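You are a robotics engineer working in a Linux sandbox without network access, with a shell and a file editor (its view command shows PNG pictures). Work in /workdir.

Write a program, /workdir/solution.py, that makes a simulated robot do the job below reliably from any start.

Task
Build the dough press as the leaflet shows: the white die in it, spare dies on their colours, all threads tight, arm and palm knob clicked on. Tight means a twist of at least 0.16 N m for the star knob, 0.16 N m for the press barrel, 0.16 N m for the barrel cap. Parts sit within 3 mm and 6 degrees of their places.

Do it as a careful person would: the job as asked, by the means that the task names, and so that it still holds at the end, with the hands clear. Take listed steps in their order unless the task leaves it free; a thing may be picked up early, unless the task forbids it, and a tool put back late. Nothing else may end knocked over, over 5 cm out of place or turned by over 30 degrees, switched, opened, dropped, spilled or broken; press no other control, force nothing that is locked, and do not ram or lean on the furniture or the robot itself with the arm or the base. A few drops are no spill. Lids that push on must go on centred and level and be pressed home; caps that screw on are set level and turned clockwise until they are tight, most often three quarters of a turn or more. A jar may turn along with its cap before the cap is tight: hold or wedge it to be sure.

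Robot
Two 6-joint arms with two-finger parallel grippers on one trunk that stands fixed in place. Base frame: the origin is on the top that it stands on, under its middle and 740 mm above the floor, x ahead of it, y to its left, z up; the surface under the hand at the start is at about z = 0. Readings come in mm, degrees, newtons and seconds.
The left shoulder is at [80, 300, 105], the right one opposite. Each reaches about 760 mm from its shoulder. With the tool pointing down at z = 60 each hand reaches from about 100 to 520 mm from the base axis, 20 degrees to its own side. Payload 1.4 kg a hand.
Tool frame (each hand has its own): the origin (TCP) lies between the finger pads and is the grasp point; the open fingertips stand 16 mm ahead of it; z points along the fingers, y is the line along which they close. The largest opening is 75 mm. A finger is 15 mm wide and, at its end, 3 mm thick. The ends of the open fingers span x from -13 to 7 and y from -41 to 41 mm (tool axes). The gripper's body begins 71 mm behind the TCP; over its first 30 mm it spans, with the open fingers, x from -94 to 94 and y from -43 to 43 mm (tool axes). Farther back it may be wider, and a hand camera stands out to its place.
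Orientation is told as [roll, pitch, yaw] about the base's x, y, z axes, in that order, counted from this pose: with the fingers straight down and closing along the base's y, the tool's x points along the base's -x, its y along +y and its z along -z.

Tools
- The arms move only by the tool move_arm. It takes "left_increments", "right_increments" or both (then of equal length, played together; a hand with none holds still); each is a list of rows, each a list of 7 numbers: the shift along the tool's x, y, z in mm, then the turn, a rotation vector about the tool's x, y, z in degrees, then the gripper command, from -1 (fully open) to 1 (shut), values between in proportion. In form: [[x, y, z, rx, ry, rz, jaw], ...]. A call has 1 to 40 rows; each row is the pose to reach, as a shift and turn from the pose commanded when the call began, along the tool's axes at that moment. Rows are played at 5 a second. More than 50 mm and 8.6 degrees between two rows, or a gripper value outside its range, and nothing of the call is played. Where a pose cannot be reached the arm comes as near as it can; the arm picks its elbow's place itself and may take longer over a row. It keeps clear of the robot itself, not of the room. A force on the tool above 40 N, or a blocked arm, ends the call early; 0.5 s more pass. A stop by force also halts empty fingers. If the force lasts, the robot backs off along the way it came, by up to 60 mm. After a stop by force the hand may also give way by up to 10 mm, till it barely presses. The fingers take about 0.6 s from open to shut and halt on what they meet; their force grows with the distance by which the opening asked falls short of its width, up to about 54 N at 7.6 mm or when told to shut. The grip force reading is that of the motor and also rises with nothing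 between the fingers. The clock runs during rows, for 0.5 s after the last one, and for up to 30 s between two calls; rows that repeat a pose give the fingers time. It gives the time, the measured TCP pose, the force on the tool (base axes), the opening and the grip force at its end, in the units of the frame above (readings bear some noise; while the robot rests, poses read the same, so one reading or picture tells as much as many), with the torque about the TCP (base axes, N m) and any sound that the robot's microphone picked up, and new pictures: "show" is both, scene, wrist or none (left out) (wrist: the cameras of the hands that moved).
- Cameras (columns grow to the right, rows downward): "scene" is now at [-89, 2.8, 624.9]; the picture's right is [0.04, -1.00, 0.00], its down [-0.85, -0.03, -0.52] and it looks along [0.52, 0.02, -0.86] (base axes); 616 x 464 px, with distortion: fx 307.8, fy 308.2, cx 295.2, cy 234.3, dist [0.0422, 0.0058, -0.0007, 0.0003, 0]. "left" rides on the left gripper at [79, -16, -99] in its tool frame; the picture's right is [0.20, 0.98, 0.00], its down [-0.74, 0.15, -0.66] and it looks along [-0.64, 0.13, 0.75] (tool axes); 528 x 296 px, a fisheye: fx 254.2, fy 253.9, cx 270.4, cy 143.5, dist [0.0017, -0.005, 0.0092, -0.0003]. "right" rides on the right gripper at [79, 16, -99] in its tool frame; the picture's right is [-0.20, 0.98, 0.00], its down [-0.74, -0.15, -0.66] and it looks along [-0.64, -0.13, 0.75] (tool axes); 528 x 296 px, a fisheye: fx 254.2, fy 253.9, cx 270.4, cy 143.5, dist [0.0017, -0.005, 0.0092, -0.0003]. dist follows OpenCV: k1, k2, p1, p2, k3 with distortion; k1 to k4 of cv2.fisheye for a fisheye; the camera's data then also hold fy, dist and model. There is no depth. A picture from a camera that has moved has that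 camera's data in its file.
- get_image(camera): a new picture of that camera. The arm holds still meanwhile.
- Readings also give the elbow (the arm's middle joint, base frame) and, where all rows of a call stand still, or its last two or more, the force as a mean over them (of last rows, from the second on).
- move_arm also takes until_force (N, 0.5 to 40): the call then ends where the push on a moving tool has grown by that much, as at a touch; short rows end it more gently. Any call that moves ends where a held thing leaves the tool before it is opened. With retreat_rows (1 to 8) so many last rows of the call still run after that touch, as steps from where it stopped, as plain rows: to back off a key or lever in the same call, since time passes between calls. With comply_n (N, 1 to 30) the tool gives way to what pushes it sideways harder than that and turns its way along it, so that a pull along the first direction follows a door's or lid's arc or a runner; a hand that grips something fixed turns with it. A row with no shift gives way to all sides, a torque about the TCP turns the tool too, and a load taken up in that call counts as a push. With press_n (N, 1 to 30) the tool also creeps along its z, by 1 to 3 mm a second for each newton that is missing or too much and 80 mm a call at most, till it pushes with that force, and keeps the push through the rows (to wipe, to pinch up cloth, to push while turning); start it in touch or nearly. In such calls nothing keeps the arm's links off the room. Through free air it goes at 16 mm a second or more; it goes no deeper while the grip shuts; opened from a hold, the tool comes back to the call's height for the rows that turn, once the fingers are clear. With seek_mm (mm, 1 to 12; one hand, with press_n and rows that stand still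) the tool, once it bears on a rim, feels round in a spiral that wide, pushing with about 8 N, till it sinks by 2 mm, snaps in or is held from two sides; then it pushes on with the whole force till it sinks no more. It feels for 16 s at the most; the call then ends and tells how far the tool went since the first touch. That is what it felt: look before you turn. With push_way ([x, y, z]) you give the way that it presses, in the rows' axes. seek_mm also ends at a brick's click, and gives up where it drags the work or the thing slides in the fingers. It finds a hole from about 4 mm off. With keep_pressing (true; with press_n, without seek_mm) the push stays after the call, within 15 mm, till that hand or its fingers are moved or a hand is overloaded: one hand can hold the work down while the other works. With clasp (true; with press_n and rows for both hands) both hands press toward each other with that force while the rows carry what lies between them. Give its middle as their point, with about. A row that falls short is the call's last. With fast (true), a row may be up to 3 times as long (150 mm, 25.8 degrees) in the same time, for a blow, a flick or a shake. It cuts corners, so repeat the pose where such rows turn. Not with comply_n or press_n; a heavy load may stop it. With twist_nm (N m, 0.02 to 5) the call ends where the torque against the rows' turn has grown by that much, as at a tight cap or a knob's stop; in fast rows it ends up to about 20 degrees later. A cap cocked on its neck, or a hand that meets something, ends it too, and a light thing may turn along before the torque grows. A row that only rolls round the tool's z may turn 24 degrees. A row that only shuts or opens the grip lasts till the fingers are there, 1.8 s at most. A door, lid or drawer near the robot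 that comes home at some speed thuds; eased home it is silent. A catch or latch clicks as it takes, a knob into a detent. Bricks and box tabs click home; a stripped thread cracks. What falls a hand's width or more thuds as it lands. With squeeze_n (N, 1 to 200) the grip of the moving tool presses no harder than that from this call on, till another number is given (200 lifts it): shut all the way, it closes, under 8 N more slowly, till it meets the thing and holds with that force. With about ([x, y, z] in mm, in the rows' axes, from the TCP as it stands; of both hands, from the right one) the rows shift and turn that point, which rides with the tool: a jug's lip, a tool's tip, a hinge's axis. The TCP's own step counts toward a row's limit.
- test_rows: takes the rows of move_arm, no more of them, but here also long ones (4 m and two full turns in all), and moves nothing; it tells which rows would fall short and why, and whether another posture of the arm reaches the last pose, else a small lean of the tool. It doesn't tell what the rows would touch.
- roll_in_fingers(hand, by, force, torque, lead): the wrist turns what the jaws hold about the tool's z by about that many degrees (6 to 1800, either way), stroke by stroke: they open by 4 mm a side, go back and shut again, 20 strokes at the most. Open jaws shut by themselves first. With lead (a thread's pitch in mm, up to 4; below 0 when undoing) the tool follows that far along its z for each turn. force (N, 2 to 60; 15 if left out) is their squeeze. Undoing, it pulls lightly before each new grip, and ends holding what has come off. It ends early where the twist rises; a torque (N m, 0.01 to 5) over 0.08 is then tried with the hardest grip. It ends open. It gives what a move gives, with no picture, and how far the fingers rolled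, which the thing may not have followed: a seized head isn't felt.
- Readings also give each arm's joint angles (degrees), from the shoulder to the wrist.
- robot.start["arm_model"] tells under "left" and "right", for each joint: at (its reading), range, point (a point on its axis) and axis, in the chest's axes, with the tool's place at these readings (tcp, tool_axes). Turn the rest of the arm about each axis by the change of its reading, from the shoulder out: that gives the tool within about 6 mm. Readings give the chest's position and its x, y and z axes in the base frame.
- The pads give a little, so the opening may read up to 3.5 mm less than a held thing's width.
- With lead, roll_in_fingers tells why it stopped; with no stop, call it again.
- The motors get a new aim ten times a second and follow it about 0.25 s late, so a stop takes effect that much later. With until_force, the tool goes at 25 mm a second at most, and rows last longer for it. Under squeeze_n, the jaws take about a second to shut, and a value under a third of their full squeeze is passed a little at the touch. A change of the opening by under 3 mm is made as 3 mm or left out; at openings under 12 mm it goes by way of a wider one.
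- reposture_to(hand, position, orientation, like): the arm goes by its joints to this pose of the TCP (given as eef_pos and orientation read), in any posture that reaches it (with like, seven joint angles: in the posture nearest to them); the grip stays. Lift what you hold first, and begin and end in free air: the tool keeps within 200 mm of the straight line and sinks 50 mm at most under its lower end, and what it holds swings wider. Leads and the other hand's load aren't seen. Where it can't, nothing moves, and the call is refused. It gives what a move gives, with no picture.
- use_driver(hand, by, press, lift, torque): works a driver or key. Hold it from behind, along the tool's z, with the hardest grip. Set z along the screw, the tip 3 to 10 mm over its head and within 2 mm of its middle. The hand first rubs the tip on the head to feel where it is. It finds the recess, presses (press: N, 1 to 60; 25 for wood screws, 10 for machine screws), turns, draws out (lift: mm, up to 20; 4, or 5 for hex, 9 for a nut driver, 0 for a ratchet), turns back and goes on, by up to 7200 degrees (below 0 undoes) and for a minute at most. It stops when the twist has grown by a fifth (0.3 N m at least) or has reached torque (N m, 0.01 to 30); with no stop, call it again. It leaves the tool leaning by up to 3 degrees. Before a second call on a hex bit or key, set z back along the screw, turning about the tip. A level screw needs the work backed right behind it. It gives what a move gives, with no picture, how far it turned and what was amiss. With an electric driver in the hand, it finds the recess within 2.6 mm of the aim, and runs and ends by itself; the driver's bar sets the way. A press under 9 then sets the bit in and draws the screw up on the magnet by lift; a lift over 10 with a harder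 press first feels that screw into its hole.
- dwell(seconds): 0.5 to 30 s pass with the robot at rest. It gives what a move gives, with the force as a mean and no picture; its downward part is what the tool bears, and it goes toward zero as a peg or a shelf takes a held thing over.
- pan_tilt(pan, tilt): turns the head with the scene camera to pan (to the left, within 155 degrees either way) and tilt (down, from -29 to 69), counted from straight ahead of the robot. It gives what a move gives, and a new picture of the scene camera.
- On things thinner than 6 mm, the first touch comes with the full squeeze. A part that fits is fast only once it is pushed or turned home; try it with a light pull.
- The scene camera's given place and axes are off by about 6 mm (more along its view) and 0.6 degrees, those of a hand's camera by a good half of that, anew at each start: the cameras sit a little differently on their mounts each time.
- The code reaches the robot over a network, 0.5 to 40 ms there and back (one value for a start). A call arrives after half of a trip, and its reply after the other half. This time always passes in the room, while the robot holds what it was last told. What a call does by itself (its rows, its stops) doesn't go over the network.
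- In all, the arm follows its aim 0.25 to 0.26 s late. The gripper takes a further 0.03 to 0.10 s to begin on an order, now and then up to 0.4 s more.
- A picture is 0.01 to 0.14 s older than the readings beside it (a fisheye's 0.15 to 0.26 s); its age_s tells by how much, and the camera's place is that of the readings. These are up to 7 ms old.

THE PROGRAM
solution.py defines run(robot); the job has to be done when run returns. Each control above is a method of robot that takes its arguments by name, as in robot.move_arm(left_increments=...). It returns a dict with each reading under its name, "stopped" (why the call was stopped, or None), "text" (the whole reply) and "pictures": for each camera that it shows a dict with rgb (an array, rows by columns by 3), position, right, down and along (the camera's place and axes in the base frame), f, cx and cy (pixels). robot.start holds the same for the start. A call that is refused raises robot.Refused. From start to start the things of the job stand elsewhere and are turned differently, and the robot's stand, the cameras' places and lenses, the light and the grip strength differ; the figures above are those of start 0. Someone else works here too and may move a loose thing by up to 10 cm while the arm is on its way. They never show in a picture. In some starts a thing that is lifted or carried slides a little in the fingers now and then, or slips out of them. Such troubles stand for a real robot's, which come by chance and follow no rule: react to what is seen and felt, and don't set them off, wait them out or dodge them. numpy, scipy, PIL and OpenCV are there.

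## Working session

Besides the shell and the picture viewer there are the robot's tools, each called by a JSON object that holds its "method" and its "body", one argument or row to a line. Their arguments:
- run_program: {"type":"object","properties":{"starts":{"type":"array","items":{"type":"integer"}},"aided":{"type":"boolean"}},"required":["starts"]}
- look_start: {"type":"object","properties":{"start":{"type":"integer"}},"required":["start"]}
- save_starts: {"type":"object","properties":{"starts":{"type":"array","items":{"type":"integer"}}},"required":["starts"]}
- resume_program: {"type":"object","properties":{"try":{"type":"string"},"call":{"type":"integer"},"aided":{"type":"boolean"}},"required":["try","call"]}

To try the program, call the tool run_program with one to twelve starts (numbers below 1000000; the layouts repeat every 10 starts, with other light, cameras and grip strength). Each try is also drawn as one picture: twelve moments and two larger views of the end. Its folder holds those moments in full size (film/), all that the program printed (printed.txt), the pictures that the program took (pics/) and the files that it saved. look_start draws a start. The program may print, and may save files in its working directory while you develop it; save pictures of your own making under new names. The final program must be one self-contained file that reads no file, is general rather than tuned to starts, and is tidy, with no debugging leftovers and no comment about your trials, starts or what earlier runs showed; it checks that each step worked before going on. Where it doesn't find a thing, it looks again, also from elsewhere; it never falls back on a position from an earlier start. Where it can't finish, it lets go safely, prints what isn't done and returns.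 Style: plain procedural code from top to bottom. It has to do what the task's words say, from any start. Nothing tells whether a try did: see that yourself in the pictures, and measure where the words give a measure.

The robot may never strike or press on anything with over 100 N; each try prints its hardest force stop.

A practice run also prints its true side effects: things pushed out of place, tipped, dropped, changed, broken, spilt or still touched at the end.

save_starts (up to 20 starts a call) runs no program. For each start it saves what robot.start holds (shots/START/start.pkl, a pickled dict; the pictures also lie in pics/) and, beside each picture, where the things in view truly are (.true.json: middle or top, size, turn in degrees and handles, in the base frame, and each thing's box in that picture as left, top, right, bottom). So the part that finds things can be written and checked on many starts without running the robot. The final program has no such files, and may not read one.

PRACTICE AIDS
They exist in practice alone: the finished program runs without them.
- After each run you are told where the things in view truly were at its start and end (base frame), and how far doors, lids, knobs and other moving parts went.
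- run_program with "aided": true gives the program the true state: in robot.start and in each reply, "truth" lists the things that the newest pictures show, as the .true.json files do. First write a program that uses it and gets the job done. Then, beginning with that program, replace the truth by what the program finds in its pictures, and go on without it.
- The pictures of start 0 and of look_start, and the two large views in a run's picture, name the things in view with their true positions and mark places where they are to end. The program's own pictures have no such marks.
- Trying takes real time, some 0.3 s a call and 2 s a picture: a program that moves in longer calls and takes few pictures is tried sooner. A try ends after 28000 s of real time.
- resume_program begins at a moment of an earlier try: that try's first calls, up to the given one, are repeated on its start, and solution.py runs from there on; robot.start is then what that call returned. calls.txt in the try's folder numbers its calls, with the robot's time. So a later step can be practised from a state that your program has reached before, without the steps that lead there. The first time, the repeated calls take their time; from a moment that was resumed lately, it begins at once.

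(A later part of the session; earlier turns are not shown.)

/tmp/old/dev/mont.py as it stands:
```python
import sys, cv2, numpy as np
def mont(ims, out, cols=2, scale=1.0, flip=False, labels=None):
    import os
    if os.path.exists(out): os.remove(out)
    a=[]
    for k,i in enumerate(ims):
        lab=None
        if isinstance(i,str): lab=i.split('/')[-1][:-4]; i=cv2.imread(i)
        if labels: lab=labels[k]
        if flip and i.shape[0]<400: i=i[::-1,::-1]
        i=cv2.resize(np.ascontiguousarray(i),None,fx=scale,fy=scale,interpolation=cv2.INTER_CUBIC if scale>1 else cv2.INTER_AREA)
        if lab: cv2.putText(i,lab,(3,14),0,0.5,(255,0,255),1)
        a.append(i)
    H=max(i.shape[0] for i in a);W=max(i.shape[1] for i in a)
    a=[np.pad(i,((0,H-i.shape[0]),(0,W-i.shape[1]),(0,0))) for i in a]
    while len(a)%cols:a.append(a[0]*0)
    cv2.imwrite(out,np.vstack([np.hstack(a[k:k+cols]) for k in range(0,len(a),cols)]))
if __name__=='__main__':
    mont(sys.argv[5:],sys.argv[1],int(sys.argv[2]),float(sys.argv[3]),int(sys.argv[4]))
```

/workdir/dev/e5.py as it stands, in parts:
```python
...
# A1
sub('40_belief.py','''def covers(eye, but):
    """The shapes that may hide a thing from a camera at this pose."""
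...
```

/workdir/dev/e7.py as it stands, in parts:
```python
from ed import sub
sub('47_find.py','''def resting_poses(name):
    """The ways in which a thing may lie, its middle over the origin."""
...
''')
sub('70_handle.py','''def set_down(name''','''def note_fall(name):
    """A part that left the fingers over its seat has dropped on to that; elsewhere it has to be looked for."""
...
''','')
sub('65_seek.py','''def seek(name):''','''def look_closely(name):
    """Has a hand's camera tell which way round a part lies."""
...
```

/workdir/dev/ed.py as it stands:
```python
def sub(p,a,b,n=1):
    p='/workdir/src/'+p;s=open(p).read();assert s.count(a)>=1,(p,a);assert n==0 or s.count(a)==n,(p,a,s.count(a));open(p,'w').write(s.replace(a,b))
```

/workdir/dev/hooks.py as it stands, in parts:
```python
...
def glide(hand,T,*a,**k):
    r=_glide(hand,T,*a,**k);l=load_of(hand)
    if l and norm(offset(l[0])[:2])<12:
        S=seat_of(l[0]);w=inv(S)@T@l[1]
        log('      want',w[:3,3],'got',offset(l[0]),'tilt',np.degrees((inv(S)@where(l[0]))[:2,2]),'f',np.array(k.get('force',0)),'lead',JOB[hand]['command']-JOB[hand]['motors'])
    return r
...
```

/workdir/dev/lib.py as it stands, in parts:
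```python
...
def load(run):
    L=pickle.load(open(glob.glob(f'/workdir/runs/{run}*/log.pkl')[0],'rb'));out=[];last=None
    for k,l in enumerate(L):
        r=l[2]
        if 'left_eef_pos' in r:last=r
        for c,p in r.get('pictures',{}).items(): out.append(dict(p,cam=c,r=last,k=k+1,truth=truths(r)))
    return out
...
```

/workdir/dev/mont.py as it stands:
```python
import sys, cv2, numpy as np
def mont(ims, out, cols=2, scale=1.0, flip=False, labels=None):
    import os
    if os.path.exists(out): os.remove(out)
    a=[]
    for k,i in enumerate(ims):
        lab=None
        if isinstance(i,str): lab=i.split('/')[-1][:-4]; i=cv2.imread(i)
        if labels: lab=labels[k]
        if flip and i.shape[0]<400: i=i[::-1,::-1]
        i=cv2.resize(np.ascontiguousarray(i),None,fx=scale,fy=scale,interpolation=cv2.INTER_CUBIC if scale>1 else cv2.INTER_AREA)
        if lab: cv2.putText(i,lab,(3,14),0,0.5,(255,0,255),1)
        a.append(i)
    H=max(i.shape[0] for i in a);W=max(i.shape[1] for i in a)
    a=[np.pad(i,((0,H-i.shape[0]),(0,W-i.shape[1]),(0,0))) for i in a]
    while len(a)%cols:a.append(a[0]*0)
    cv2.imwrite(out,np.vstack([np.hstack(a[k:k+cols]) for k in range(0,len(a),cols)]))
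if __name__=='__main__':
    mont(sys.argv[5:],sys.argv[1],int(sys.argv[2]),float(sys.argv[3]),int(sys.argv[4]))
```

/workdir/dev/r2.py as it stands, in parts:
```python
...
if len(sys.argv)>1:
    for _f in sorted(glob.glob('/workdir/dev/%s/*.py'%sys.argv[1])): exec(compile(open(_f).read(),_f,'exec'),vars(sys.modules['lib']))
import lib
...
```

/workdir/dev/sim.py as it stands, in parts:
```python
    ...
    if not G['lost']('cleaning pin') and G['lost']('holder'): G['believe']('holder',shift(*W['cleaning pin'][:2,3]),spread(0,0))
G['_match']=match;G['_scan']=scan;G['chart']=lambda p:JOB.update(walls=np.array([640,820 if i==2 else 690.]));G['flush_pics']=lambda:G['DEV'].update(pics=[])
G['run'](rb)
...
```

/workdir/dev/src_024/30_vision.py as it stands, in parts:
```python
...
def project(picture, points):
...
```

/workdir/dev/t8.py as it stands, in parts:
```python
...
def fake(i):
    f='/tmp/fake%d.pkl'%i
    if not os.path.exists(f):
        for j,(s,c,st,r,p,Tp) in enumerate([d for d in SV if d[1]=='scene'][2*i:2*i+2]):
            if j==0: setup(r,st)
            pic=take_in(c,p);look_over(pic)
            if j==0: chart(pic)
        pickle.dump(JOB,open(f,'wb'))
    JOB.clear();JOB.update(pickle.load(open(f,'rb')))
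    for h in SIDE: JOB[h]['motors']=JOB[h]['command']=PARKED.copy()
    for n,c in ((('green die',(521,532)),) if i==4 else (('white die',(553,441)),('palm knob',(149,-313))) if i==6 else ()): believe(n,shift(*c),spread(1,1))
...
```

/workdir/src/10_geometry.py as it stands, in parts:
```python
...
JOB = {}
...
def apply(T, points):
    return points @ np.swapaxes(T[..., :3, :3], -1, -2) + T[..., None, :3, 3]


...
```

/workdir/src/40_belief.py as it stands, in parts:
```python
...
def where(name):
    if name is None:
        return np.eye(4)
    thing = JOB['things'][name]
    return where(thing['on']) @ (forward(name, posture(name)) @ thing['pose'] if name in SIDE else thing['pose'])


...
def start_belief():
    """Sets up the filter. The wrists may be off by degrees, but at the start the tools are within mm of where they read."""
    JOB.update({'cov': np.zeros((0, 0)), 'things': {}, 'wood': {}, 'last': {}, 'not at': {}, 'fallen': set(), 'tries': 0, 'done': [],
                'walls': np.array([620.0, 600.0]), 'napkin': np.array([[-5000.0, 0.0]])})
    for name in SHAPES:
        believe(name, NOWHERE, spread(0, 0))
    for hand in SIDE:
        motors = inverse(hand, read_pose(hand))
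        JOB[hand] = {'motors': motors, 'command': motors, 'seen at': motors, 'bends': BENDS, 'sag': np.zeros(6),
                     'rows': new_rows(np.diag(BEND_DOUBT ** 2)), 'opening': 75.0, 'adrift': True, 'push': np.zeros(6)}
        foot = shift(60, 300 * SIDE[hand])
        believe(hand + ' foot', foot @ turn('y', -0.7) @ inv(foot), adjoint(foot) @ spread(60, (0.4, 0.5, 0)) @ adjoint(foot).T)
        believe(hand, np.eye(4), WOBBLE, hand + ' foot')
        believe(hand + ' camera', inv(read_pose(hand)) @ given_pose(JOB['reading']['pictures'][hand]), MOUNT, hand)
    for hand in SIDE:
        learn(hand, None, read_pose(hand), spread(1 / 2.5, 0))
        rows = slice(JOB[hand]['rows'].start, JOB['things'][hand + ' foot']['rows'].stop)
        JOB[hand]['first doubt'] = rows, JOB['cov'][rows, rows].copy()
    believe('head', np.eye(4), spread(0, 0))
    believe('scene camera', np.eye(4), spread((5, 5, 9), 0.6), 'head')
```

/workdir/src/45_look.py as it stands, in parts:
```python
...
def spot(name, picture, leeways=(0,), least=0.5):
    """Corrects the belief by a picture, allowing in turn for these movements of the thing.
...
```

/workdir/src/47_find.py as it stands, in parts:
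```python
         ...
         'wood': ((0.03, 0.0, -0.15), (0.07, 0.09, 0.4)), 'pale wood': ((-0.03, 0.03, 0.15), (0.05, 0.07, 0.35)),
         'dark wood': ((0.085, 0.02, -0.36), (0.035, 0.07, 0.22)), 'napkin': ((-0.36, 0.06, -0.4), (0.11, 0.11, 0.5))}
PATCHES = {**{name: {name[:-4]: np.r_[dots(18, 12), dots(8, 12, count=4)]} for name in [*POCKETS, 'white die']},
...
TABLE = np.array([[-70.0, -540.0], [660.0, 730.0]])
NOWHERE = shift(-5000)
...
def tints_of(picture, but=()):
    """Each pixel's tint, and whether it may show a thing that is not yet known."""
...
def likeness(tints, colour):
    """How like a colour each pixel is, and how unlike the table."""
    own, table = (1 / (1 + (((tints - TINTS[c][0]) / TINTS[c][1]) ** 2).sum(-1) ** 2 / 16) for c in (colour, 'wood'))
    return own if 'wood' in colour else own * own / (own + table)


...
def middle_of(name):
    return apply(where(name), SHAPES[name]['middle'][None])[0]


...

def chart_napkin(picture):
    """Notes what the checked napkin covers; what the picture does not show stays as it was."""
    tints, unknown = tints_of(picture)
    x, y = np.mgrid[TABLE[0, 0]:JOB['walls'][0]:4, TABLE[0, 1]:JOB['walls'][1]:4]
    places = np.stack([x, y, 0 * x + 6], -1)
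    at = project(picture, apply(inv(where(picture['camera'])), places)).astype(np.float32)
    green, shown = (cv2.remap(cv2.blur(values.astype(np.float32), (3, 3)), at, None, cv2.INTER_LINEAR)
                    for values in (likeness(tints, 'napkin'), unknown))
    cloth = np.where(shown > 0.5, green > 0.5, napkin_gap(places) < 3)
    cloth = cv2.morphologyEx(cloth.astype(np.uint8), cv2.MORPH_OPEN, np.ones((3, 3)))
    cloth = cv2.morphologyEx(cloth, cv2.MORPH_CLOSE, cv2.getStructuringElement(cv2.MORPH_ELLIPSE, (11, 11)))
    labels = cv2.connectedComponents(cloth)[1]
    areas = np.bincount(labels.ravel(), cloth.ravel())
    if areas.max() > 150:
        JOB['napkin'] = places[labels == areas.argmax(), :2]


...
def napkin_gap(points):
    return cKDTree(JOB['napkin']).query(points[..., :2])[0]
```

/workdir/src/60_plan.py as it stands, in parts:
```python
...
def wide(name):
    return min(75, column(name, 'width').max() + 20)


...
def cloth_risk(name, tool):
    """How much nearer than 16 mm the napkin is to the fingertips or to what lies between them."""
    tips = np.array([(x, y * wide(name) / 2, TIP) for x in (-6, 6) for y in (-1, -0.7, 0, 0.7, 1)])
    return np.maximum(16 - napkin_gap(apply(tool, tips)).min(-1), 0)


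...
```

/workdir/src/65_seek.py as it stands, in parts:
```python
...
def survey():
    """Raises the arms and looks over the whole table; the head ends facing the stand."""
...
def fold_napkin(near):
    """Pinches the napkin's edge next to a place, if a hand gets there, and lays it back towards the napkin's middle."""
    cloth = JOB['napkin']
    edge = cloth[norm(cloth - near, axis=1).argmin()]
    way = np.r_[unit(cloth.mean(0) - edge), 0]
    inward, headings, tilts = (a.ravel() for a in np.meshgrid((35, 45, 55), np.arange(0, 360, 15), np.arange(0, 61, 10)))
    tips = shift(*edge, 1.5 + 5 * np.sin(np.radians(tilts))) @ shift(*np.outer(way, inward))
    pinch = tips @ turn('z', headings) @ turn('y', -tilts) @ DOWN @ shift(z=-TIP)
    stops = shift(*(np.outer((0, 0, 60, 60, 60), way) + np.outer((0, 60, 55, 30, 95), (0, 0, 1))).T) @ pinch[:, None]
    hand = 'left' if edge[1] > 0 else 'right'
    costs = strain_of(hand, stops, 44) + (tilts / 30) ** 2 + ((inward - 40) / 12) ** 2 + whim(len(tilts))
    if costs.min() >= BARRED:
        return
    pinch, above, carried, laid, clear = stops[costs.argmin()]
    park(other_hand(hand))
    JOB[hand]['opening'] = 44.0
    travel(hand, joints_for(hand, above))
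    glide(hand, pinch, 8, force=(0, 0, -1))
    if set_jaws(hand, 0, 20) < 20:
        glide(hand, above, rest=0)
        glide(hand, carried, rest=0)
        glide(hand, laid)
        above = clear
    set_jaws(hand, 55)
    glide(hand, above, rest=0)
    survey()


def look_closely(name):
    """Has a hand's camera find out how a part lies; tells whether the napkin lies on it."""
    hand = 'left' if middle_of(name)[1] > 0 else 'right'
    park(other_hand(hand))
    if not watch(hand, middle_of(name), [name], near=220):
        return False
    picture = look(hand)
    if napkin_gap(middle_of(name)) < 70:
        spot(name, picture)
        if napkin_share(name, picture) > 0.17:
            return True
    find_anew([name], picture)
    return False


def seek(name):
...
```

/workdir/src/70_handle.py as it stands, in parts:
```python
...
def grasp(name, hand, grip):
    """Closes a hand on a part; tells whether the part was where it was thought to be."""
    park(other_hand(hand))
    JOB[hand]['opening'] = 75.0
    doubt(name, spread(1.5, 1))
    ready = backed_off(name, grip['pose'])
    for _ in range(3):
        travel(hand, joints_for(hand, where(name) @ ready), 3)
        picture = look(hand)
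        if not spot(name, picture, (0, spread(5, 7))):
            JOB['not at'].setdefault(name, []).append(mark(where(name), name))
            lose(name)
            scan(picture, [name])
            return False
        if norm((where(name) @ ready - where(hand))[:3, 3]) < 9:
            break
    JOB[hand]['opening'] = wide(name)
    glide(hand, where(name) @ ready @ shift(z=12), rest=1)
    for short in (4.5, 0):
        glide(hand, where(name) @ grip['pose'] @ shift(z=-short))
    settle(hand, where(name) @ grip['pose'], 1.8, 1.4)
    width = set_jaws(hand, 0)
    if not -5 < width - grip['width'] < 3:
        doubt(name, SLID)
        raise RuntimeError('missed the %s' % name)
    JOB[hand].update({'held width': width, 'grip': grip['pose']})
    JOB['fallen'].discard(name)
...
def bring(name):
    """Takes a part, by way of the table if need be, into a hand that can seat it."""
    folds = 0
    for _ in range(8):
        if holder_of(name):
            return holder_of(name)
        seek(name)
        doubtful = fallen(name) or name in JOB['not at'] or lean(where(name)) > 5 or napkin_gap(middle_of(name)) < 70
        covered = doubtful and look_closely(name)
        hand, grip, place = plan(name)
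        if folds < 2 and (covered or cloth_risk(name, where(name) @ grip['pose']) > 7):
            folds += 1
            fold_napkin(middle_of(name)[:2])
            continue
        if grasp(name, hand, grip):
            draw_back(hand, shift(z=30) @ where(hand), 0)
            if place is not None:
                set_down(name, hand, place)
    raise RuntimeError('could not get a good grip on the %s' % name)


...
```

View /tmp/a.png

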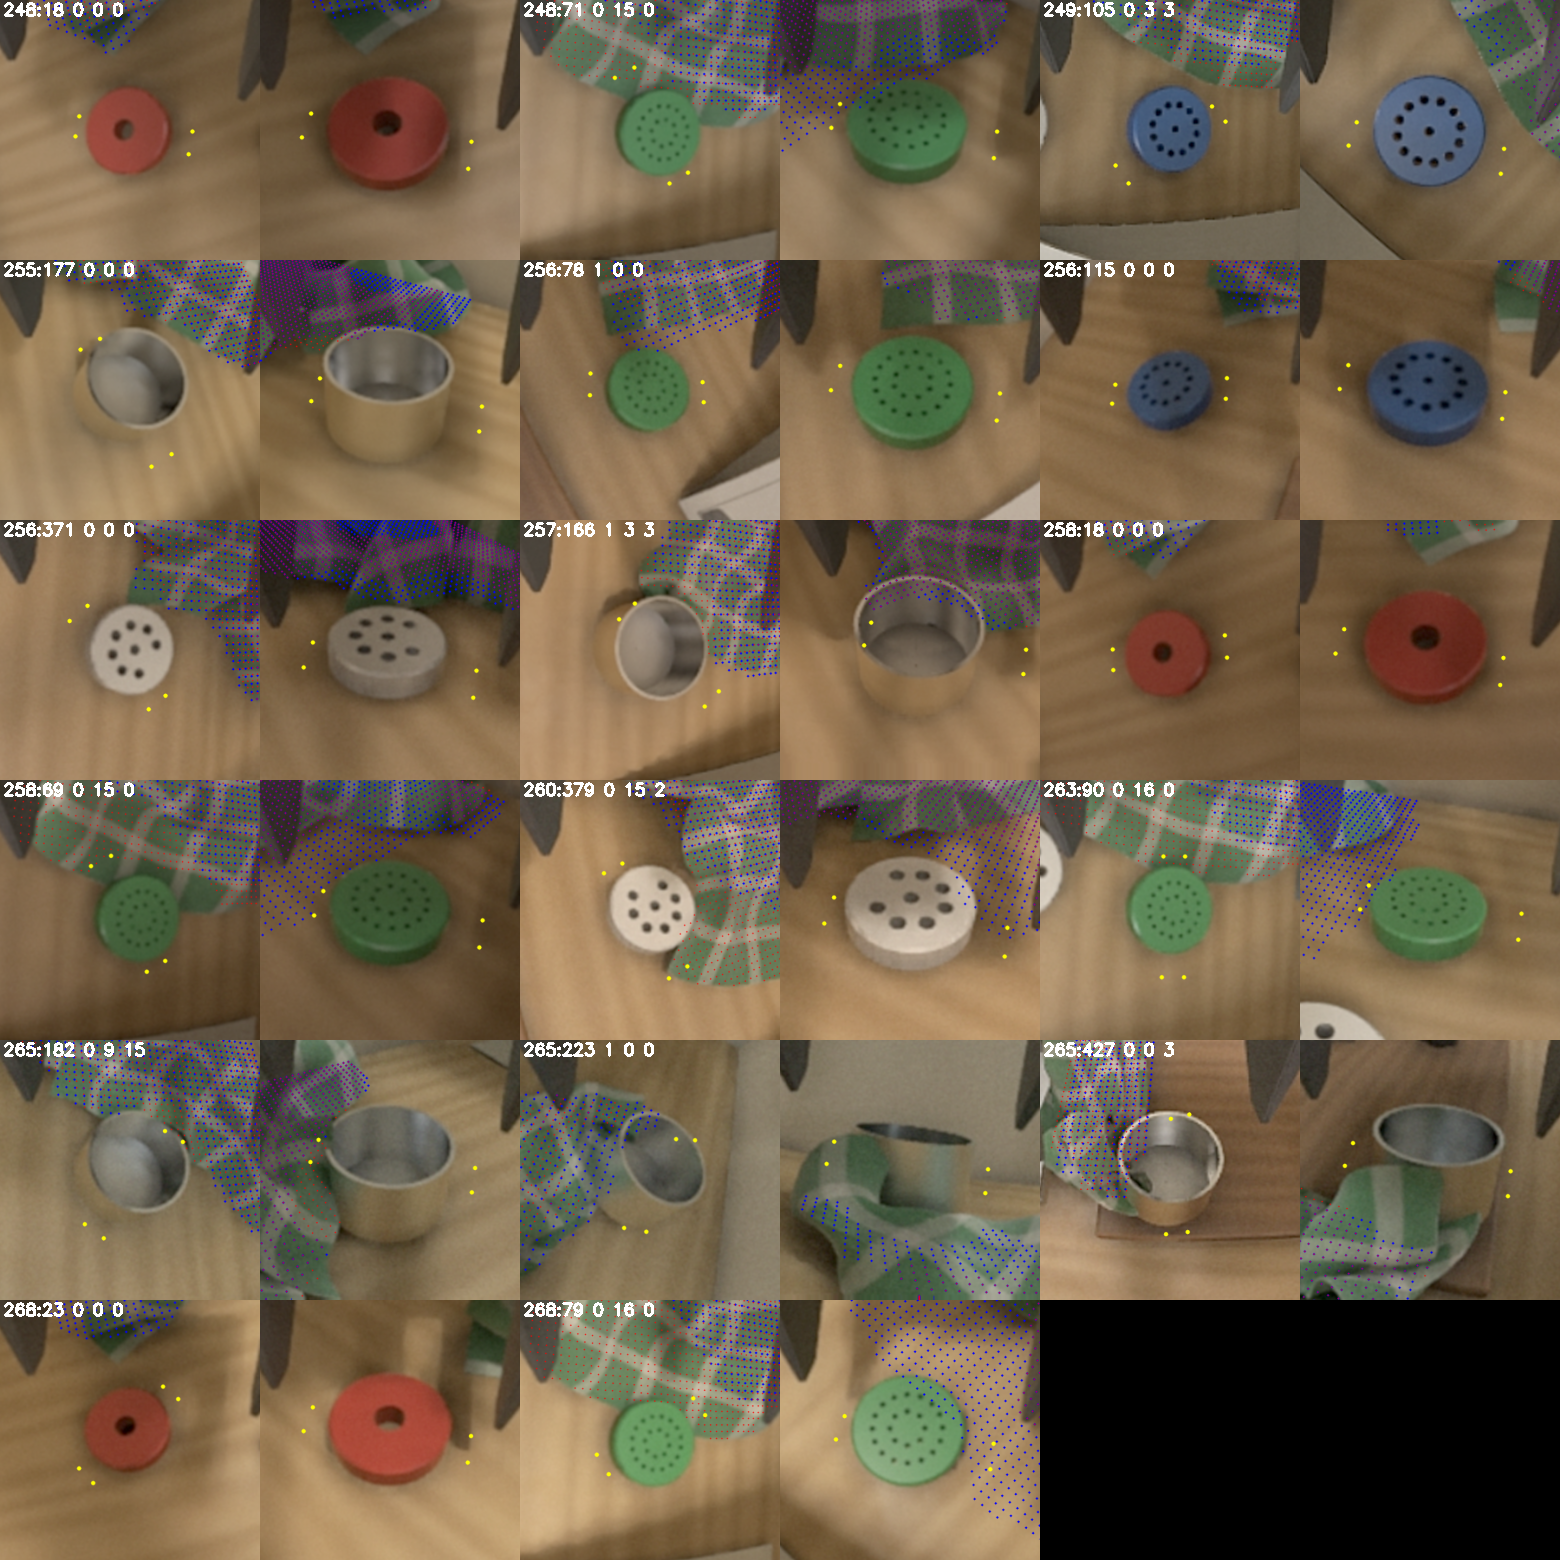

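```bash
cd /workdir/dev; cat > /tmp/e4.py <<'E'
import sys; sys.path.insert(0,'/workdir/dev')
from ed import sub
s=open('/workdir/src/47_find.py').read()
a=s.index('def chart_napkin(');b=s.index('    cloth = cv2.morphologyEx(cloth.astype')
s=s[:a]+'''def chart_napkin(picture):
    """Adds what a picture shows of the checked napkin to the places that it is known to cover."""
    tints, unknown = tints_of(picture)
    x, y = np.mgrid[TABLE[0, 0]:JOB['walls'][0]:4, TABLE[0, 1]:JOB['walls'][1]:4]
    places = np.stack([x, y, 0 * x + 6], -1)
    at = project(picture, apply(inv(where(picture['camera'])), places)).astype(np.float32)
    cloth = cv2.remap(cv2.blur(likeness(tints, 'napkin') * unknown, (3, 3)), at, None, cv2.INTER_LINEAR) > 0.5
    cloth |= napkin_gap(places) < 2.5
'''+s[b:]
open('/workdir/src/47_find.py','w').write(s)
sub('47_find.py',"((-0.36, 0.06, -0.4), (0.11, 0.11, 0.5))","((-0.36, 0.06, -0.5), (0.11, 0.11, 0.65))")
sub('40_belief.py',"np.array([[-5000.0, 0.0]])","NOWHERE[None, :2, 3]")
sub('65_seek.py',"""    glide(hand, above, rest=0)
    survey()""","""    glide(hand, above, rest=0)
    JOB['napkin'] = NOWHERE[None, :2, 3]
    survey()""")
sub('65_seek.py',"""        spot(name, picture)
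        if napkin_share""","""        spot(name, picture)
        chart_napkin(picture)
        if napkin_share""")
sub('70_handle.py',"""            break
    JOB[hand]['opening'] = wide(name)
""","""            break
    if napkin_gap(middle_of(name)) < 70:
        risk = cloth_risk(name, where(name) @ grip['pose'])
        chart_napkin(picture)
        if cloth_risk(name, where(name) @ grip['pose']) > max(risk + 2, 7):
            return False
    JOB[hand]['opening'] = wide(name)
""")
sub('70_handle.py',"tells whether the part was where it was thought to be.","tells whether the part was where it was thought to be, and the napkin no nearer.")
sub('70_handle.py',"if folds < 2 and","if folds < 3 and")
sub('70_handle.py',"""    for _ in range(8):
        if holder_of""","""    for _ in range(10):
        if holder_of""")
E
python3 /tmp/e4.py; sed -i "s/G\['chart'\]=lambda p:JOB.update/G['chart_napkin']=lambda p:0;G['chart_walls']=lambda p:JOB.update/" sim.py; sed -i 's/if j==0: chart(pic)/if j==0: chart_walls(pic);chart_napkin(pic)/' t8.py
cd ../runs/028_start263; awk -F'[][ ]' '$2>=262 && $2<=300' log.txt | grep -v "agree\|spot stand\|spot press" | cut -c1-220 | head -60
```

```text
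[262 428s]   == STUDY press arm [0.  0.3 4. ] tilt [0.1 0.2] sd [0.33, 0.28, 0.28] press arm c=[319.0, 100.0, 110.0] yaw -88.0 tilt 0 (call 262)
[262 428s] << feel_in press arm left 0.0 10.3 2.5 
[263 431s]    move l 4 {'fast': False} [315.9 157.3 116. ] e [ 31.   4. 101.  69.  80. -52.] F [5.8, -1.9, 1.7] [0.05, 0.11, -0.04] op 31.5 
[263 431s]       want [-0.  0. -0.] got [ 0.1 -0.1  0.9] tilt [0.  0.4] f 0 lead [ 0.3 -1.3  0.8 -1.3  0.4  0.5]
[264 432s]    move l 3 {'fast': False} [316.5 157.3 116.3] e [ 31.   4. 101.  69.  80. -52.] F [4.8, -1.2, 6.3] [-0.06, 0.49, -0.06] op 31.5 
[264 432s]       want [ 0.1 -0.1  0.4] got [0.3 0.4 1.2] tilt [-0.   0.1] f [ 0  0 -5] lead [ 0.3 -0.2  1.8 -0.5  1.2  0.4]
[265 433s]    move l 3 {'fast': False} [316.6 156.8 116.7] e [ 31.   4. 101.  69.  80. -52.] F [6.5, -1.0, 11.7] [-0.19, 0.53, -0.15] op 31.5 
[265 433s]       want [0.3 0.4 0.7] got [0.9 1.  1.7] tilt [-0.2 -0.5] f [  0   0 -10] lead [0.2 1.1 2.5 0.5 1.9 0.4]
[266 434s]    move l 3 {'fast': False} [316.7 156.7 116.9] e [ 31.   4. 102.  69.  81. -52.] F [4.5, -3.7, 16.7] [-0.22, 0.24, -0.1] op 31.5 
[266 434s]       want [0.9 1.  1.2] got [0.8 1.  1.6] tilt [-0.1 -0.7] f [  0   0 -16] lead [0.1 2.4 3.6 1.5 2.8 0.4]
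[267 435s]    move l 3 {'fast': False} [316.7 157.8 115.6] e [ 31.   4. 102.  69.  81. -52.] F [2.3, -2.9, 21.0] [-0.32, 0.24, -0.08] op 31.5 heard: snap
[267 435s]       want [0.8 1.  1.1] got [-0.3  0.9  0.3] tilt [ 0.1 -0.6] f [  0   0 -22] lead [0.2 3.6 4.5 2.6 3.7 0.4]
[268 436s]    move l 3 {'fast': False} [316.4 157.4 115. ] e [ 31.   4. 102.  69.  80. -52.] F [-1.5, 1.8, -0.4] [-0.13, 0.37, 0.02] op 31.5 
[268 436s] >> let_go press arm left stand .
[269 438s]    move l 1 {'fast': False, 'squeeze_n': 200} [316.1 157.6 114.7] e [ 31.   4. 101.  69.  80. -52.] F [-1.2, 0.2, -1.2] [0.04, -0.02, 0.0] op 75.0 
[270 440s]    move l 7 {'fast': False} [316.6 162.8 140.9] e [ 30.   4.  96.  75.  81. -53.] F [-1.2, -0.4, -3.7] [-0.06, -0.02, 0.07] op 75.0 
[270 440s] << let_go press arm left stand . 
[270 440s] >> check_seat press arm left
[272 440s]   == STUDY press arm [-0.1 -0.3  0. ] tilt [ 0.5 -0.5] sd [0.4, 0.35, 0.33] press arm c=[319.0, 100.0, 105.0] yaw -87.0 tilt 0 (call 272)
[272 440s] << check_seat press arm left 
[272 440s] << fit_part press arm 
[273 440s] >> fit_part star knob
[273 440s] SNAP star knob
[273 440s] >> plan star knob
[273 440s] >> body_cost left star knob .
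[274 446s]    move r 12 {'fast': True} [ 336.1 -297.8  532.7] e [  1. -36.  94.  15.  90.   1.] F [0.1, 1.2, -3.2] [0.04, -0.1, 0.08] op 75.0 
[275 446s]   test every row is in reach
[275 446s] << body_cost left star knob . 0
[275 446s] << plan star knob ('left', 30, 36, None)
[275 446s] >> grasp star knob left .
[276 452s]    move l 15 {'fast': True} [ 178.2 -221.6   64.7] e [ 79.  44.  57.  52. 104.  34.] F [-2.3, 12.4, -1.9] [0.11, 0.09, -0.1] op 75.0 
[277 452s] spot star knob left  True m 0.75 n 92 s 6.0 d [ 1.2  0.2 -1.2 -0.8  0.1 -9.1] err [ 0.9  0.1 -1.4] tilt 1/0
[278 453s]    move l 5 {'fast': False} [ 193.6 -225.    54.7] e [77. 44. 61. 45. 99. 25.] F [1.4, -7.4, 2.0] [0.12, -0.03, 0.1] op 56.1 
[279 455s]    move l 6 {'fast': False} [ 195.4 -233.4   36.3] e [77. 47. 60. 43. 99. 25.] F [-3.4, 10.2, -1.2] [0.09, 0.02, 0.09] op 56.1 
[280 456s]    move l 4 {'fast': False} [ 198.  -235.4   30.6] e [77. 48. 60. 43. 98. 24.] F [-2.6, 10.6, -0.9] [0.09, 0.0, 0.1] op 56.1 
[281 457s]    move l 2 {'fast': False} [ 194.3 -235.6   28.8] e [77. 48. 60. 43. 98. 24.] F [-0.2, 4.1, 1.4] [-0.08, 0.01, -0.06] op 56.1 
[282 463s]    move l 1 {'fast': False, 'squeeze_n': 200} [ 199.2 -235.    29.7] e [77. 48. 60. 43. 99. 24.] F [-0.4, 3.7, 3.2] [0.23, 0.02, -0.01] op 41.4 
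[282 463s] TROUBLE ('star knob',) missed the star knob
[282 463s] >> withdraw left
[283 464s]    move l 1 {'fast': False} [ 200.9 -234.8   30.6] e [77. 48. 60. 43. 99. 24.] F [-1.3, 6.3, 0.3] [0.1, 0.03, -0.02] op 41.4 
[284 464s]    move l 1 {'fast': False, 'squeeze_n': 200} [ 199.9 -234.5   30.7] e [ 77.  48.  60.  43. 100.  24.] F [0.6, -0.4, 1.2] [0.06, -0.02, 0.02] op 59.4 
[285 467s]    move l 8 {'fast': False} [ 185.2 -217.4   57. ] e [ 78.  43.  62.  46. 100.  25.] F [2.8, -11.0, 1.0] [-0.02, 0.02, -0.1] op 59.4 
[286 472s]    move l 17 {'fast': True} [336.8 296.5 524.5] e [ -0. -37.  94.  16.  89.   3.] F [-0.6, -2.2, 3.9] [-0.07, 0.13, 0.04] op 59.4 
[286 472s] << withdraw left 
[286 472s] >> withdraw right
[286 472s] << withdraw right 
[286 472s] >> withdraw left
[286 472s] << withdraw left 
[286 472s] >> withdraw right
[286 472s] << withdraw right 
[286 472s] >> survey
[287 473s]    pan_ r 0 {'pan': 25.0, 'tilt': 58.0} [ 335.5 -297.8  531.3] e [  1. -36.  94.  15.  91.   1.] F [-0.2, 1.2, -3.1] [0.05, -0.12, 0.07] op 75.0 
[288 476s]    pan_ r 0 {'pan': 1.3610784241975953, 'tilt': 57.0} [ 335.3 -297.9  531.7] e [  1. -36.  94.  16.  91.   1.] F [-0.2, 0.3, -3.0] [0.03, -0.08, 0.06] op 75.0 
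[288 476s] << survey 
[288 476s] >> fit_part star knob
[288 476s] SNAP star knob
[288 476s] >> plan star knob
[288 476s] >> body_cost right star knob .
[289 476s]   test every row is in reach
[289 476s] << body_cost right star knob . 0
```

```bash
cd /workdir/runs/028_start265; awk -F'[][ ]' '$2>=590 && $2<=653' log.txt | grep -v "agree\|spot stand\|spot press\|spot star" | cut -c1-200 | tail -60
```

```text
[609 938s]    move r 4 {'fast': False} [ 177.5 -116.8   36.6] e [ 58.  -0. 125.  54.  88.  -4.] F [3.5, 3.6, 0.7] [0.0, 0.08, -0.04] op 34.9 
[610 940s]    move r 7 {'fast': False} [ 178.2 -115.3   30.5] e [ 58.  -0. 126.  52.  87.  -5.] F [0.6, -0.3, 6.6] [-0.05, 0.08, -0.08] op 34.9 
[610 940s] >> let_go star knob right . .
[611 941s]    move r 1 {'fast': False, 'squeeze_n': 200} [ 178.6 -114.8   28.3] e [ 58.   0. 126.  51.  87.  -5.] F [0.7, -0.9, 2.7] [-0.01, 0.08, 0.02] op 55.7 
[612 943s]    move r 8 {'fast': False} [ 178.8 -117.1   59.2] e [ 58.  -2. 121.  59.  88.  -5.] F [-1.0, 0.9, -4.6] [0.1, 0.05, -0.06] op 55.7 
[612 943s] << let_go star knob right . . 
[612 943s] << set_down star knob right . 
[612 943s] >> plan star knob
[612 943s] >> body_cost left star knob .
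[613 947s]    move r 13 {'fast': True} [ 344.3 -300.7  519.3] e [ -0. -36.  94.  15.  88.  -2.] F [-0.5, 2.8, -4.3] [-0.03, 0.09, 0.06] op 55.7 
[614 947s]   test every row is in reach
[614 947s] << body_cost left star knob . 0
[614 947s] << plan star knob ('left', 10, 36, None)
[614 947s] >> grasp star knob left .
[615 951s]    move l 18 {'fast': True} [ 167.7 -120.    65.9] e [73. 36. 69. 65. 85. -1.] F [-3.7, 10.2, -2.6] [-0.04, -0.08, 0.07] op 74.9 
[617 953s]    move l 7 {'fast': True} [ 170.4 -113.9   68.4] e [73. 35. 71. 64. 86.  0.] F [-0.9, 0.3, 2.0] [-0.13, 0.01, 0.02] op 74.9 
[619 956s]    move l 6 {'fast': True} [ 171.5 -111.5   65.9] e [73. 35. 71. 64. 87.  1.] F [-0.2, 0.0, 2.5] [-0.05, -0.06, -0.07] op 74.9 
[621 957s]    move l 5 {'fast': False} [ 172.9 -109.4   49.6] e [73. 35. 74. 61. 87.  1.] F [0.2, -0.9, 3.4] [0.07, 0.12, 0.04] op 56.0 
[622 959s]    move l 5 {'fast': False} [ 176.7 -112.6   34.7] e [73. 36. 76. 58. 88.  0.] F [-0.7, -1.2, 2.4] [0.03, 0.11, 0.07] op 56.0 
[623 960s]    move l 3 {'fast': False} [ 178.1 -114.2   31.9] e [73. 37. 76. 58. 88.  0.] F [-3.2, 9.5, -0.9] [0.05, 0.07, 0.05] op 56.0 
[624 961s]    move l 2 {'fast': False} [ 176.  -114.2   30.1] e [73. 37. 76. 58. 88. -0.] F [-1.2, 2.4, 2.7] [0.04, 0.11, 0.04] op 56.0 
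[625 962s]    move l 2 {'fast': False} [ 178.1 -113.6   30.6] e [73. 37. 76. 58. 88.  1.] F [1.7, -2.7, 0.7] [0.02, 0.08, -0.07] op 56.0 
[626 963s]    move l 1 {'fast': False, 'squeeze_n': 200} [ 177.8 -113.6   30.2] e [73. 37. 76. 58. 88.  1.] F [0.6, -5.4, 1.8] [0.03, 0.08, -0.05] op 33.9 
[626 963s] << grasp star knob left . True
[627 965s]    move l 5 {'fast': False} [ 178.4 -113.7   56.1] e [72. 37. 70. 64. 88.  1.] F [-1.0, 2.2, -4.1] [-0.11, 0.03, 0.03] op 33.9 
[627 965s] >> line_up star knob left
[628 969s]    move l 13 {'fast': True} [259.  155.1 151.8] e [ 34.  -3. 101.  75.  88.   2.] F [4.1, -3.8, 3.2] [0.01, -0.11, -0.03] op 33.9 
[628 969s] >> watch right . . left camera
[629 973s]    move r 15 {'fast': True} [232.8 -19.2 156.5] e [ 33. -14. 131.  12.  33.   7.] F [0.2, -1.7, 2.8] [-0.09, 0.01, -0.06] op 74.9 
[629 973s] << watch right . . left camera True
[631 973s]   == STUDY star knob [-2.1 -8.7 22. ] tilt [0.7 2.4] sd [0.42, 0.34, 0.36] star knob c=[260.0, 154.0, 139.0] yaw -18.0 tilt 2 (call 631)
[631 973s] << line_up star knob left 250.0
[631 973s] >> feel_in star knob left 250.0 13 2
[632 976s]    move l 7 {'fast': False} [256.6 157.2 137.6] e [ 34.  -4. 105.  72.  88.   3.] F [3.0, -3.6, 3.7] [0.03, 0.03, -0.06] op 33.9 
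[632 976s]       want [ 0.  0. 16.] got [ -5.4 -10.5   7.7] tilt [1.1 2.6] f 0 lead [-1.6 -0.6 -0.7 -1.3  2.3 -1.2]
[634 976s]   == STUDY star knob [ -5.6 -11.1   7.6] tilt [1. 3.] sd [0.35, 0.31, 0.31] star knob c=[257.0, 157.0, 125.0] yaw -18.0 tilt 2 (call 634)
[635 979s]    move l 4 {'fast': False} [256.4 156.6 137.7] e [ 34.  -4. 105.  72.  89.   4.] F [0.8, 0.9, -1.4] [-0.08, 0.07, -0.06] op 33.9 
[635 979s]       want [ 0.  0. 15.] got [ -5.1 -10.8   7.9] tilt [1.5 2.4] f 0 lead [-1.  -0.9 -2.1 -2.5  2.4 -1.5]
[636 980s]    move l 4 {'fast': False} [257.5 158.  138.2] e [ 34.  -4. 105.  72.  89.   3.] F [-3.5, 1.3, -5.8] [-0.11, 0.0, 0.04] op 33.9 
[636 980s]       want [ 0.  0. 15.] got [-6.5 -9.5  8.5] tilt [1.5 2.2] f 0 lead [-1.4 -1.  -3.4 -2.7  2.4 -2.1]
[637 982s]    move l 10 {'fast': False} [257.7 159.  136.8] e [ 34.  -5. 106.  71.  89.   3.] F [1.6, -2.1, 7.0] [0.01, 0.04, 0.07] op 33.9 
[637 982s]       want [-0.   0.   8.5] got [-7.3 -8.9  7. ] tilt [1.1 1.2] f [ 0.   0.  -0.3] lead [-1.4 -0.  -0.3 -2.8  2.2 -2.1]
[639 982s]   == STUDY star knob [-7.2 -9.4  7.1] tilt [1.  1.4] sd [0.33, 0.28, 0.29] star knob c=[258.0, 159.0, 124.0] yaw -18.0 tilt 1 (call 639)
[639 982s] << feel_in star knob left 250.0 13 2 
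[640 985s]    move l 3 {'fast': False} [257.  159.4 136.7] e [ 34.  -6. 107.  70.  89.   3.] F [1.0, -2.3, 11.4] [-0.07, -0.03, 0.02] op 33.9 
[641 986s]    move l 4 {'fast': False} [256.8 159.6 136.6] e [ 34.  -6. 107.  70.  89.   3.] F [1.4, -3.1, 13.9] [-0.07, -0.15, 0.06] op 33.9 
[643 986s]   == STUDY star knob [-7.4 -9.5  6.9] tilt [0.2 0.6] sd [0.32, 0.27, 0.28] star knob c=[258.0, 159.0, 124.0] yaw -18.0 tilt 1 (call 643)
[644 990s]    move r 12 {'fast': True} [ 346.2 -295.4  523.7] e [  0. -36.  94.  14.  87.  -2.] F [0.2, 1.6, -4.5] [0.04, -0.08, 0.06] op 74.9 
[645 992s]    move l 1 {'fast': False, 'squeeze_n': 22} [256.9 159.5 136.7] e [ 34.  -6. 107.  69.  89.   3.] F [-1.0, 0.1, 12.1] [-0.11, -0.16, 0.03] op 34.2 
[646 996s]    move l 18 {'fast': False, 'twist_nm': 0.3} [275.9 160.6 137.1] e [  34.   -3.  104.   83.   79. -106.] F [-2.5, 3.8, 3.1] [-0.15, 0.04, 0.03] op 34.2 
[646 996s]       swing -110 short 0.9 [11.3 -0.5  7.5] h 6.6 tq [-0.15, 0.04, 0.03] grip 22.1 
[647 996s]    move l 1 {'fast': False, 'squeeze_n': 200} [272.8 155.3 133.1] e [  34.   -2.  104.   83.   77. -107.] F [0.0, 0.6, 1.1] [0.05, -0.05, 0.02] op 56.3 heard: thud
[648 1000s]    move l 16 {'fast': True} [261.3 151.5 127.7] e [ 31.  -2. 105.  83.  97. 104.] F [-3.8, 3.9, -2.8] [0.02, -0.06, -0.08] op 56.3 
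[649 1002s]    move l 4 {'fast': False} [263.5 150.  133.7] e [ 31.  -2. 104.  84.  97. 104.] F [-1.5, 0.5, -3.5] [-0.07, 0.0, -0.03] op 56.3 
[650 1003s]    move l 3 {'fast': False} [266.4 150.1 134.3] e [ 31.  -2. 104.  83.  98. 104.] F [-0.7, -0.9, -2.6] [-0.02, 0.07, 0.01] op 56.3 
[651 1004s]    move l 1 {'fast': False} [262.  151.5 130.1] e [ 31.  -2. 105.  83.  97. 104.] F [1.4, -1.7, 2.2] [0.1, 0.02, 0.0] op 56.3 
[652 1007s]    move l 1 {'fast': False, 'squeeze_n': 22} [266.6 148.9 129.7] e [ 31.  -2. 105.  82.  98. 105.] F [0.7, 0.1, 2.8] [0.02, -0.11, 0.08] op 7.0 
[652 1007s] TROUBLE ('star knob',) missed the star knob
[652 1007s] g('<<',name,*w,show(r));return r
[652 1007s] real 3004 s, sim 1007 s, cpu 274 s
```

```bash
cd /workdir/dev; cat > r16.py <<'E'
from lib import *
S=pickle.load(open(sys.argv[1]+'/steers.pkl','rb'));lo,hi=int(sys.argv[2]),int(sys.argv[3])
np.set_printoptions(precision=1)
for s in S:
    if lo<=s['n']<=hi and s['hand']==sys.argv[4]:
        print(s['n'],'moved',s['m']-s['m0'],'miss',s['q']-s['way'][-1],'lead',s['c']-s['m'],'sag',s['sag'],'push',s['push'])
E
python3 r16.py ../runs/028_start265 600 640 left; python3 r16.py ../runs/028_start265 100 130 left
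```

```text
615 moved [ 74.5  72.6 -25.8  46.6  -4.7  -1. ] miss [ 0.5  0.5 -1.7 -0.3 -2.3  0.6] lead [-0.7  0.4  0.2  0.6  1.2 -1.7] sag [-0.6 -0.1 -0.8  0.2  0.4 -0.6] push [0. 0. 0. 0. 0. 0.]
617 moved [-0.  -1.6  2.1 -0.7  1.7  1. ] miss [ 0.4 -0.3 -1.1  0.1 -1.3  0.3] lead [-0.8  0.7  1.5  0.6  2.5 -1.7] sag [-0.8 -0.2 -0.5  0.   0.7 -0.8] push [0. 0. 0. 0. 0. 0.]
619 moved [-0.3  0.   0.5 -0.1  0.1  0.2] miss [ 0.1  0.1 -1.1  0.5 -1.3  0.5] lead [-1.3  0.4  1.8  0.2  1.7 -0.7] sag [-0.8 -0.2 -0.2  0.   1.  -0.8] push [0. 0. 0. 0. 0. 0.]
621 moved [ 0.   0.6  2.6 -2.6  0.7  0. ] miss [ 0.1  0.1 -0.3  0.5 -0.7  0.5] lead [-1.4  0.3  2.1 -1.2  2.3 -1.9] sag [-0.8 -0.2  0.2  0.   1.  -0.8] push [0. 0. 0. 0. 0. 0.]
622 moved [-0.2  0.7  2.3 -3.8  0.4 -0.2] miss [-0.  -0.4  0.6 -0.6 -0.3  0.3] lead [-1.4  0.7  1.5 -0.5  2.6 -2.2] sag [-0.8 -0.2  0.2  0.   1.  -0.8] push [0. 0. 0. 0. 0. 0.]
623 moved [-0.   0.8 -0.6  0.   0.2 -0. ] miss [-0.1  0.  -0.4  0.2 -0.1  0.2] lead [-1.3  0.7 -0.1 -0.7  2.5 -2.3] sag [-0.8 -0.2  0.3  0.1  1.  -0.8] push [0. 0. 0. 0. 0. 0.]
624 moved [ 0.4  0.2  0.1  0.   0.1 -0.4] miss [ 0.3  0.3 -0.3  0.2  0.  -0.2] lead [-0.8  0.4  1.7 -0.9  2.4 -1.9] sag [-0.8 -0.2  0.6  0.1  1.  -0.8] push [0. 0. 0. 0. 0. 0.]
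625 moved [-0.3 -0.1  0.1 -0.1  0.2  0.9] miss [-0.   0.2 -0.2  0.1  0.2  0.7] lead [-1.2 -1.   2.  -1.   2.3 -1. ] sag [-0.8 -0.2  0.6  0.1  1.  -0.8] push [0. 0. 0. 0. 0. 0.]
627 moved [-0.2 -0.  -5.9  6.5 -0.1 -0.1] miss [-0.1  0.8 -0.3  0.2 -0.1 -0. ] lead [-1.1 -1.9  0.   0.6  2.4 -1.4] sag [-0.8 -0.2  0.6  0.1  1.  -0.8] push [ 0.  -0.1 -0.   0.  -0.   0. ]
628 moved [-38.8 -39.8  30.8  10.7  -0.1   1.5] miss [ 0.5 -1.4  2.6 -0.6 -0.5  0.7] lead [-1.7 -0.6 -1.3  1.2  0.8 -1. ] sag [-0.8 -0.2  0.6  0.1  1.  -0.8] push [ 0. -0. -0.  0. -0.  0.]
632 moved [-0.2 -0.6  3.9 -2.8  0.2  0.1] miss [-0.1  0.1  1.8  0.8 -0.7  0.1] lead [-1.6 -0.6 -0.7 -1.3  2.3 -1.2] sag [-1.   0.   0.2  0.3  1.  -1.1] push [ 0. -0. -0. -0. -0.  0.]
635 moved [ 0.6 -0.1 -0.  -0.1  0.9  1. ] miss [ 0.3  0.2  1.4  1.3 -0.1  0.8] lead [-1.  -0.9 -2.1 -2.5  2.4 -1.5] sag [-1.   0.1 -0.1 -0.1  1.  -1.1] push [ 0. -0. -0. -0.  0. -0.]
636 moved [-0.3 -0.1  0.  -0.1  0.1 -0.4] miss [ 0.   0.1  1.4  1.2 -0.   0.4] lead [-1.4 -1.  -3.4 -2.7  2.4 -2.1] sag [-1.   0.1 -0.1 -0.1  1.  -1.1] push [ 0. -0. -0. -0.  0. -0.]
637 moved [-0.  -1.1  1.3 -1.3  0.2 -0.4] miss [-0.  -0.9  1.1  1.4  0.2  0. ] lead [-1.4 -0.  -0.3 -2.8  2.2 -2.1] sag [-1.   0.1 -0.1 -0.1  1.  -1.1] push [ 0.  0.  0.  0. -0.  0.]
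640 moved [-0.  -0.7  0.7 -0.6  0.  -0. ] miss [-0.  -0.7  0.6 -0.5  0.  -0. ] lead [-1.4  0.9  0.5 -1.   2.2 -2.1] sag [-1.   0.1 -0.1 -0.1  1.  -1.1] push [ 0.   0.3  0.3 -0.1 -0.   0. ]
101 moved [ 0.   0.3 -0.4 -0.  -0.3  0.1] miss [-0.  -0.3 -0.3  0.8  0.1 -0.2] lead [-0.2  1.  -0.7 -1.  -0.4  0.4] sag [ 0.1 -0.  -0.3  0.2  0.  -0.1] push [ 0.  -0.  -0.   0.1  0.   0. ]
103 moved [ 0.4 -1.2 -4.2  6.  -0.8  0.1] miss [-0.2  0.4 -0.3  0.2 -0.3 -0.1] lead [ 0.4 -1.1 -0.9  0.5 -0.6  0.6] sag [ 0.1 -0.  -0.3  0.2  0.  -0.1] push [0. 0. 0. 0. 0. 0.]
109 moved [-103.1   13.8  -15.1    2.2   11.1  -69.8] miss [ 0.1 -0.4  0.3 -0.1 -0.3 -0. ] lead [-0.2  1.   0.3 -0.4  0.7 -0.5] sag [ 0.1 -0.1 -0.2 -0.   0.1 -0.1] push [0. 0. 0. 0. 0. 0.]
111 moved [-0.8  0.3  2.3 -3.5 -0.1 -0.7] miss [ 0.2 -0.1  0.1 -0.1  0.2  0.2] lead [-0.3  1.   0.6 -0.5 -0.6 -0.6] sag [ 0.1  0.  -0.2 -0.   0.   0. ] push [0. 0. 0. 0. 0. 0.]
112 moved [-0.3  0.4  1.6 -2.2  0.1 -0.4] miss [ 0.2 -0.2  0.2 -0.3  0.3  0. ] lead [-0.5  1.3  0.4 -0.3 -0.8 -0.7] sag [ 0.1  0.  -0.2 -0.   0.   0. ] push [0. 0. 0. 0. 0. 0.]
113 moved [-0.4  0.9 -0.  -0.1 -0.4 -0.3] miss [-0.   0.4 -0.5  0.6 -0.2 -0.2] lead [-0.5  0.8  0.9 -0.9 -0.7 -0.5] sag [ 0.1  0.  -0.3  0.2  0.   0. ] push [0. 0. 0. 0. 0. 0.]
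115 moved [ 0.3 -0.8 -5.   6.8 -0.1  0.1] miss [-0.1  1.2 -0.7  0.5 -0.1 -0.2] lead [ 0.2 -1.8 -0.5  0.2 -0.5  0.6] sag [ 0.1  0.  -0.3  0.2  0.   0. ] push [ 0.  -0.  -0.   0.   0.1  0. ]
116 moved [119.1  -2.1   2.1   2.5  -2.9  21.4] miss [ 0.1 -0.3  0.2  0.1 -0.   0.2] lead [ 0.4  0.9  0.4  0.6 -0.5  0.4] sag [ 0.1  0.  -0.3  0.2  0.   0. ] push [ 0.  -0.  -0.   0.1  0.1  0. ]
120 moved [ 0.1  1.1  0.9 -1.9  0.4 -0.2] miss [ 0.1 -0.1 -0.2 -0.1 -0.2  0.2] lead [ 0.3  1.   0.6 -0.3  0.8 -0.6] sag [ 0.1  0.  -0.4  0.   0.1 -0.1] push [ 0.  -0.  -0.   0.1  0.1  0. ]
123 moved [-0.   0.3 -0.   0.4 -0.  -0.2] miss [-0.  -0.1 -0.1  0.1 -0.3 -0.2] lead [ 0.3  1.1  0.7  0.6  1.  -0.5] sag [ 0.1  0.1 -0.4  0.2  0.1 -0.1] push [ 0.  -0.  -0.   0.1  0.1  0. ]
124 moved [ 0.   0.1  0.3 -0.1  0.2  0.1] miss [ 0.   0.   0.2  0.2 -0.  -0.2] lead [ 0.3  1.   0.6 -0.4  1.1  0.6] sag [ 0.1  0.1 -0.4  0.2  0.1 -0.1] push [ 0.  -0.  -0.   0.1  0.1  0. ]
125 moved [ 0.1  0.4  0.3 -1.   0.3  0.4] miss [ 0.1  0.1 -0.5  0.5  0.3  0.2] lead [ 0.2  1.   1.1 -1.   0.6  0.3] sag [ 0.1  0.1 -0.4  0.2  0.1 -0.1] push [ 0.  0.  0. -0. -0. -0.]
128 moved [-0.3 -0.   0.1 -0.2 -0.1 -0.1] miss [ 0.   0.  -0.4  0.5  0.5  0.3] lead [-0.1  0.9  1.4 -1.4 -0.8 -0.7] sag [ 0.1  0.1 -0.4  0.2  0.1 -0.1] push [ 0.  -0.  -0.   0.1  0.1  0. ]
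130 moved [ 0.2 -0.2 -5.5  5.2 -0.2  0.3] miss [-0.3  0.7 -0.3 -0.  -0.2 -0.3] lead [ 0.3 -1.1 -0.9  0.7 -0.6  0.6] sag [ 0.1  0.1 -0.4  0.2  0.1 -0.1] push [0. 0. 0. 0. 0. 0.]
```

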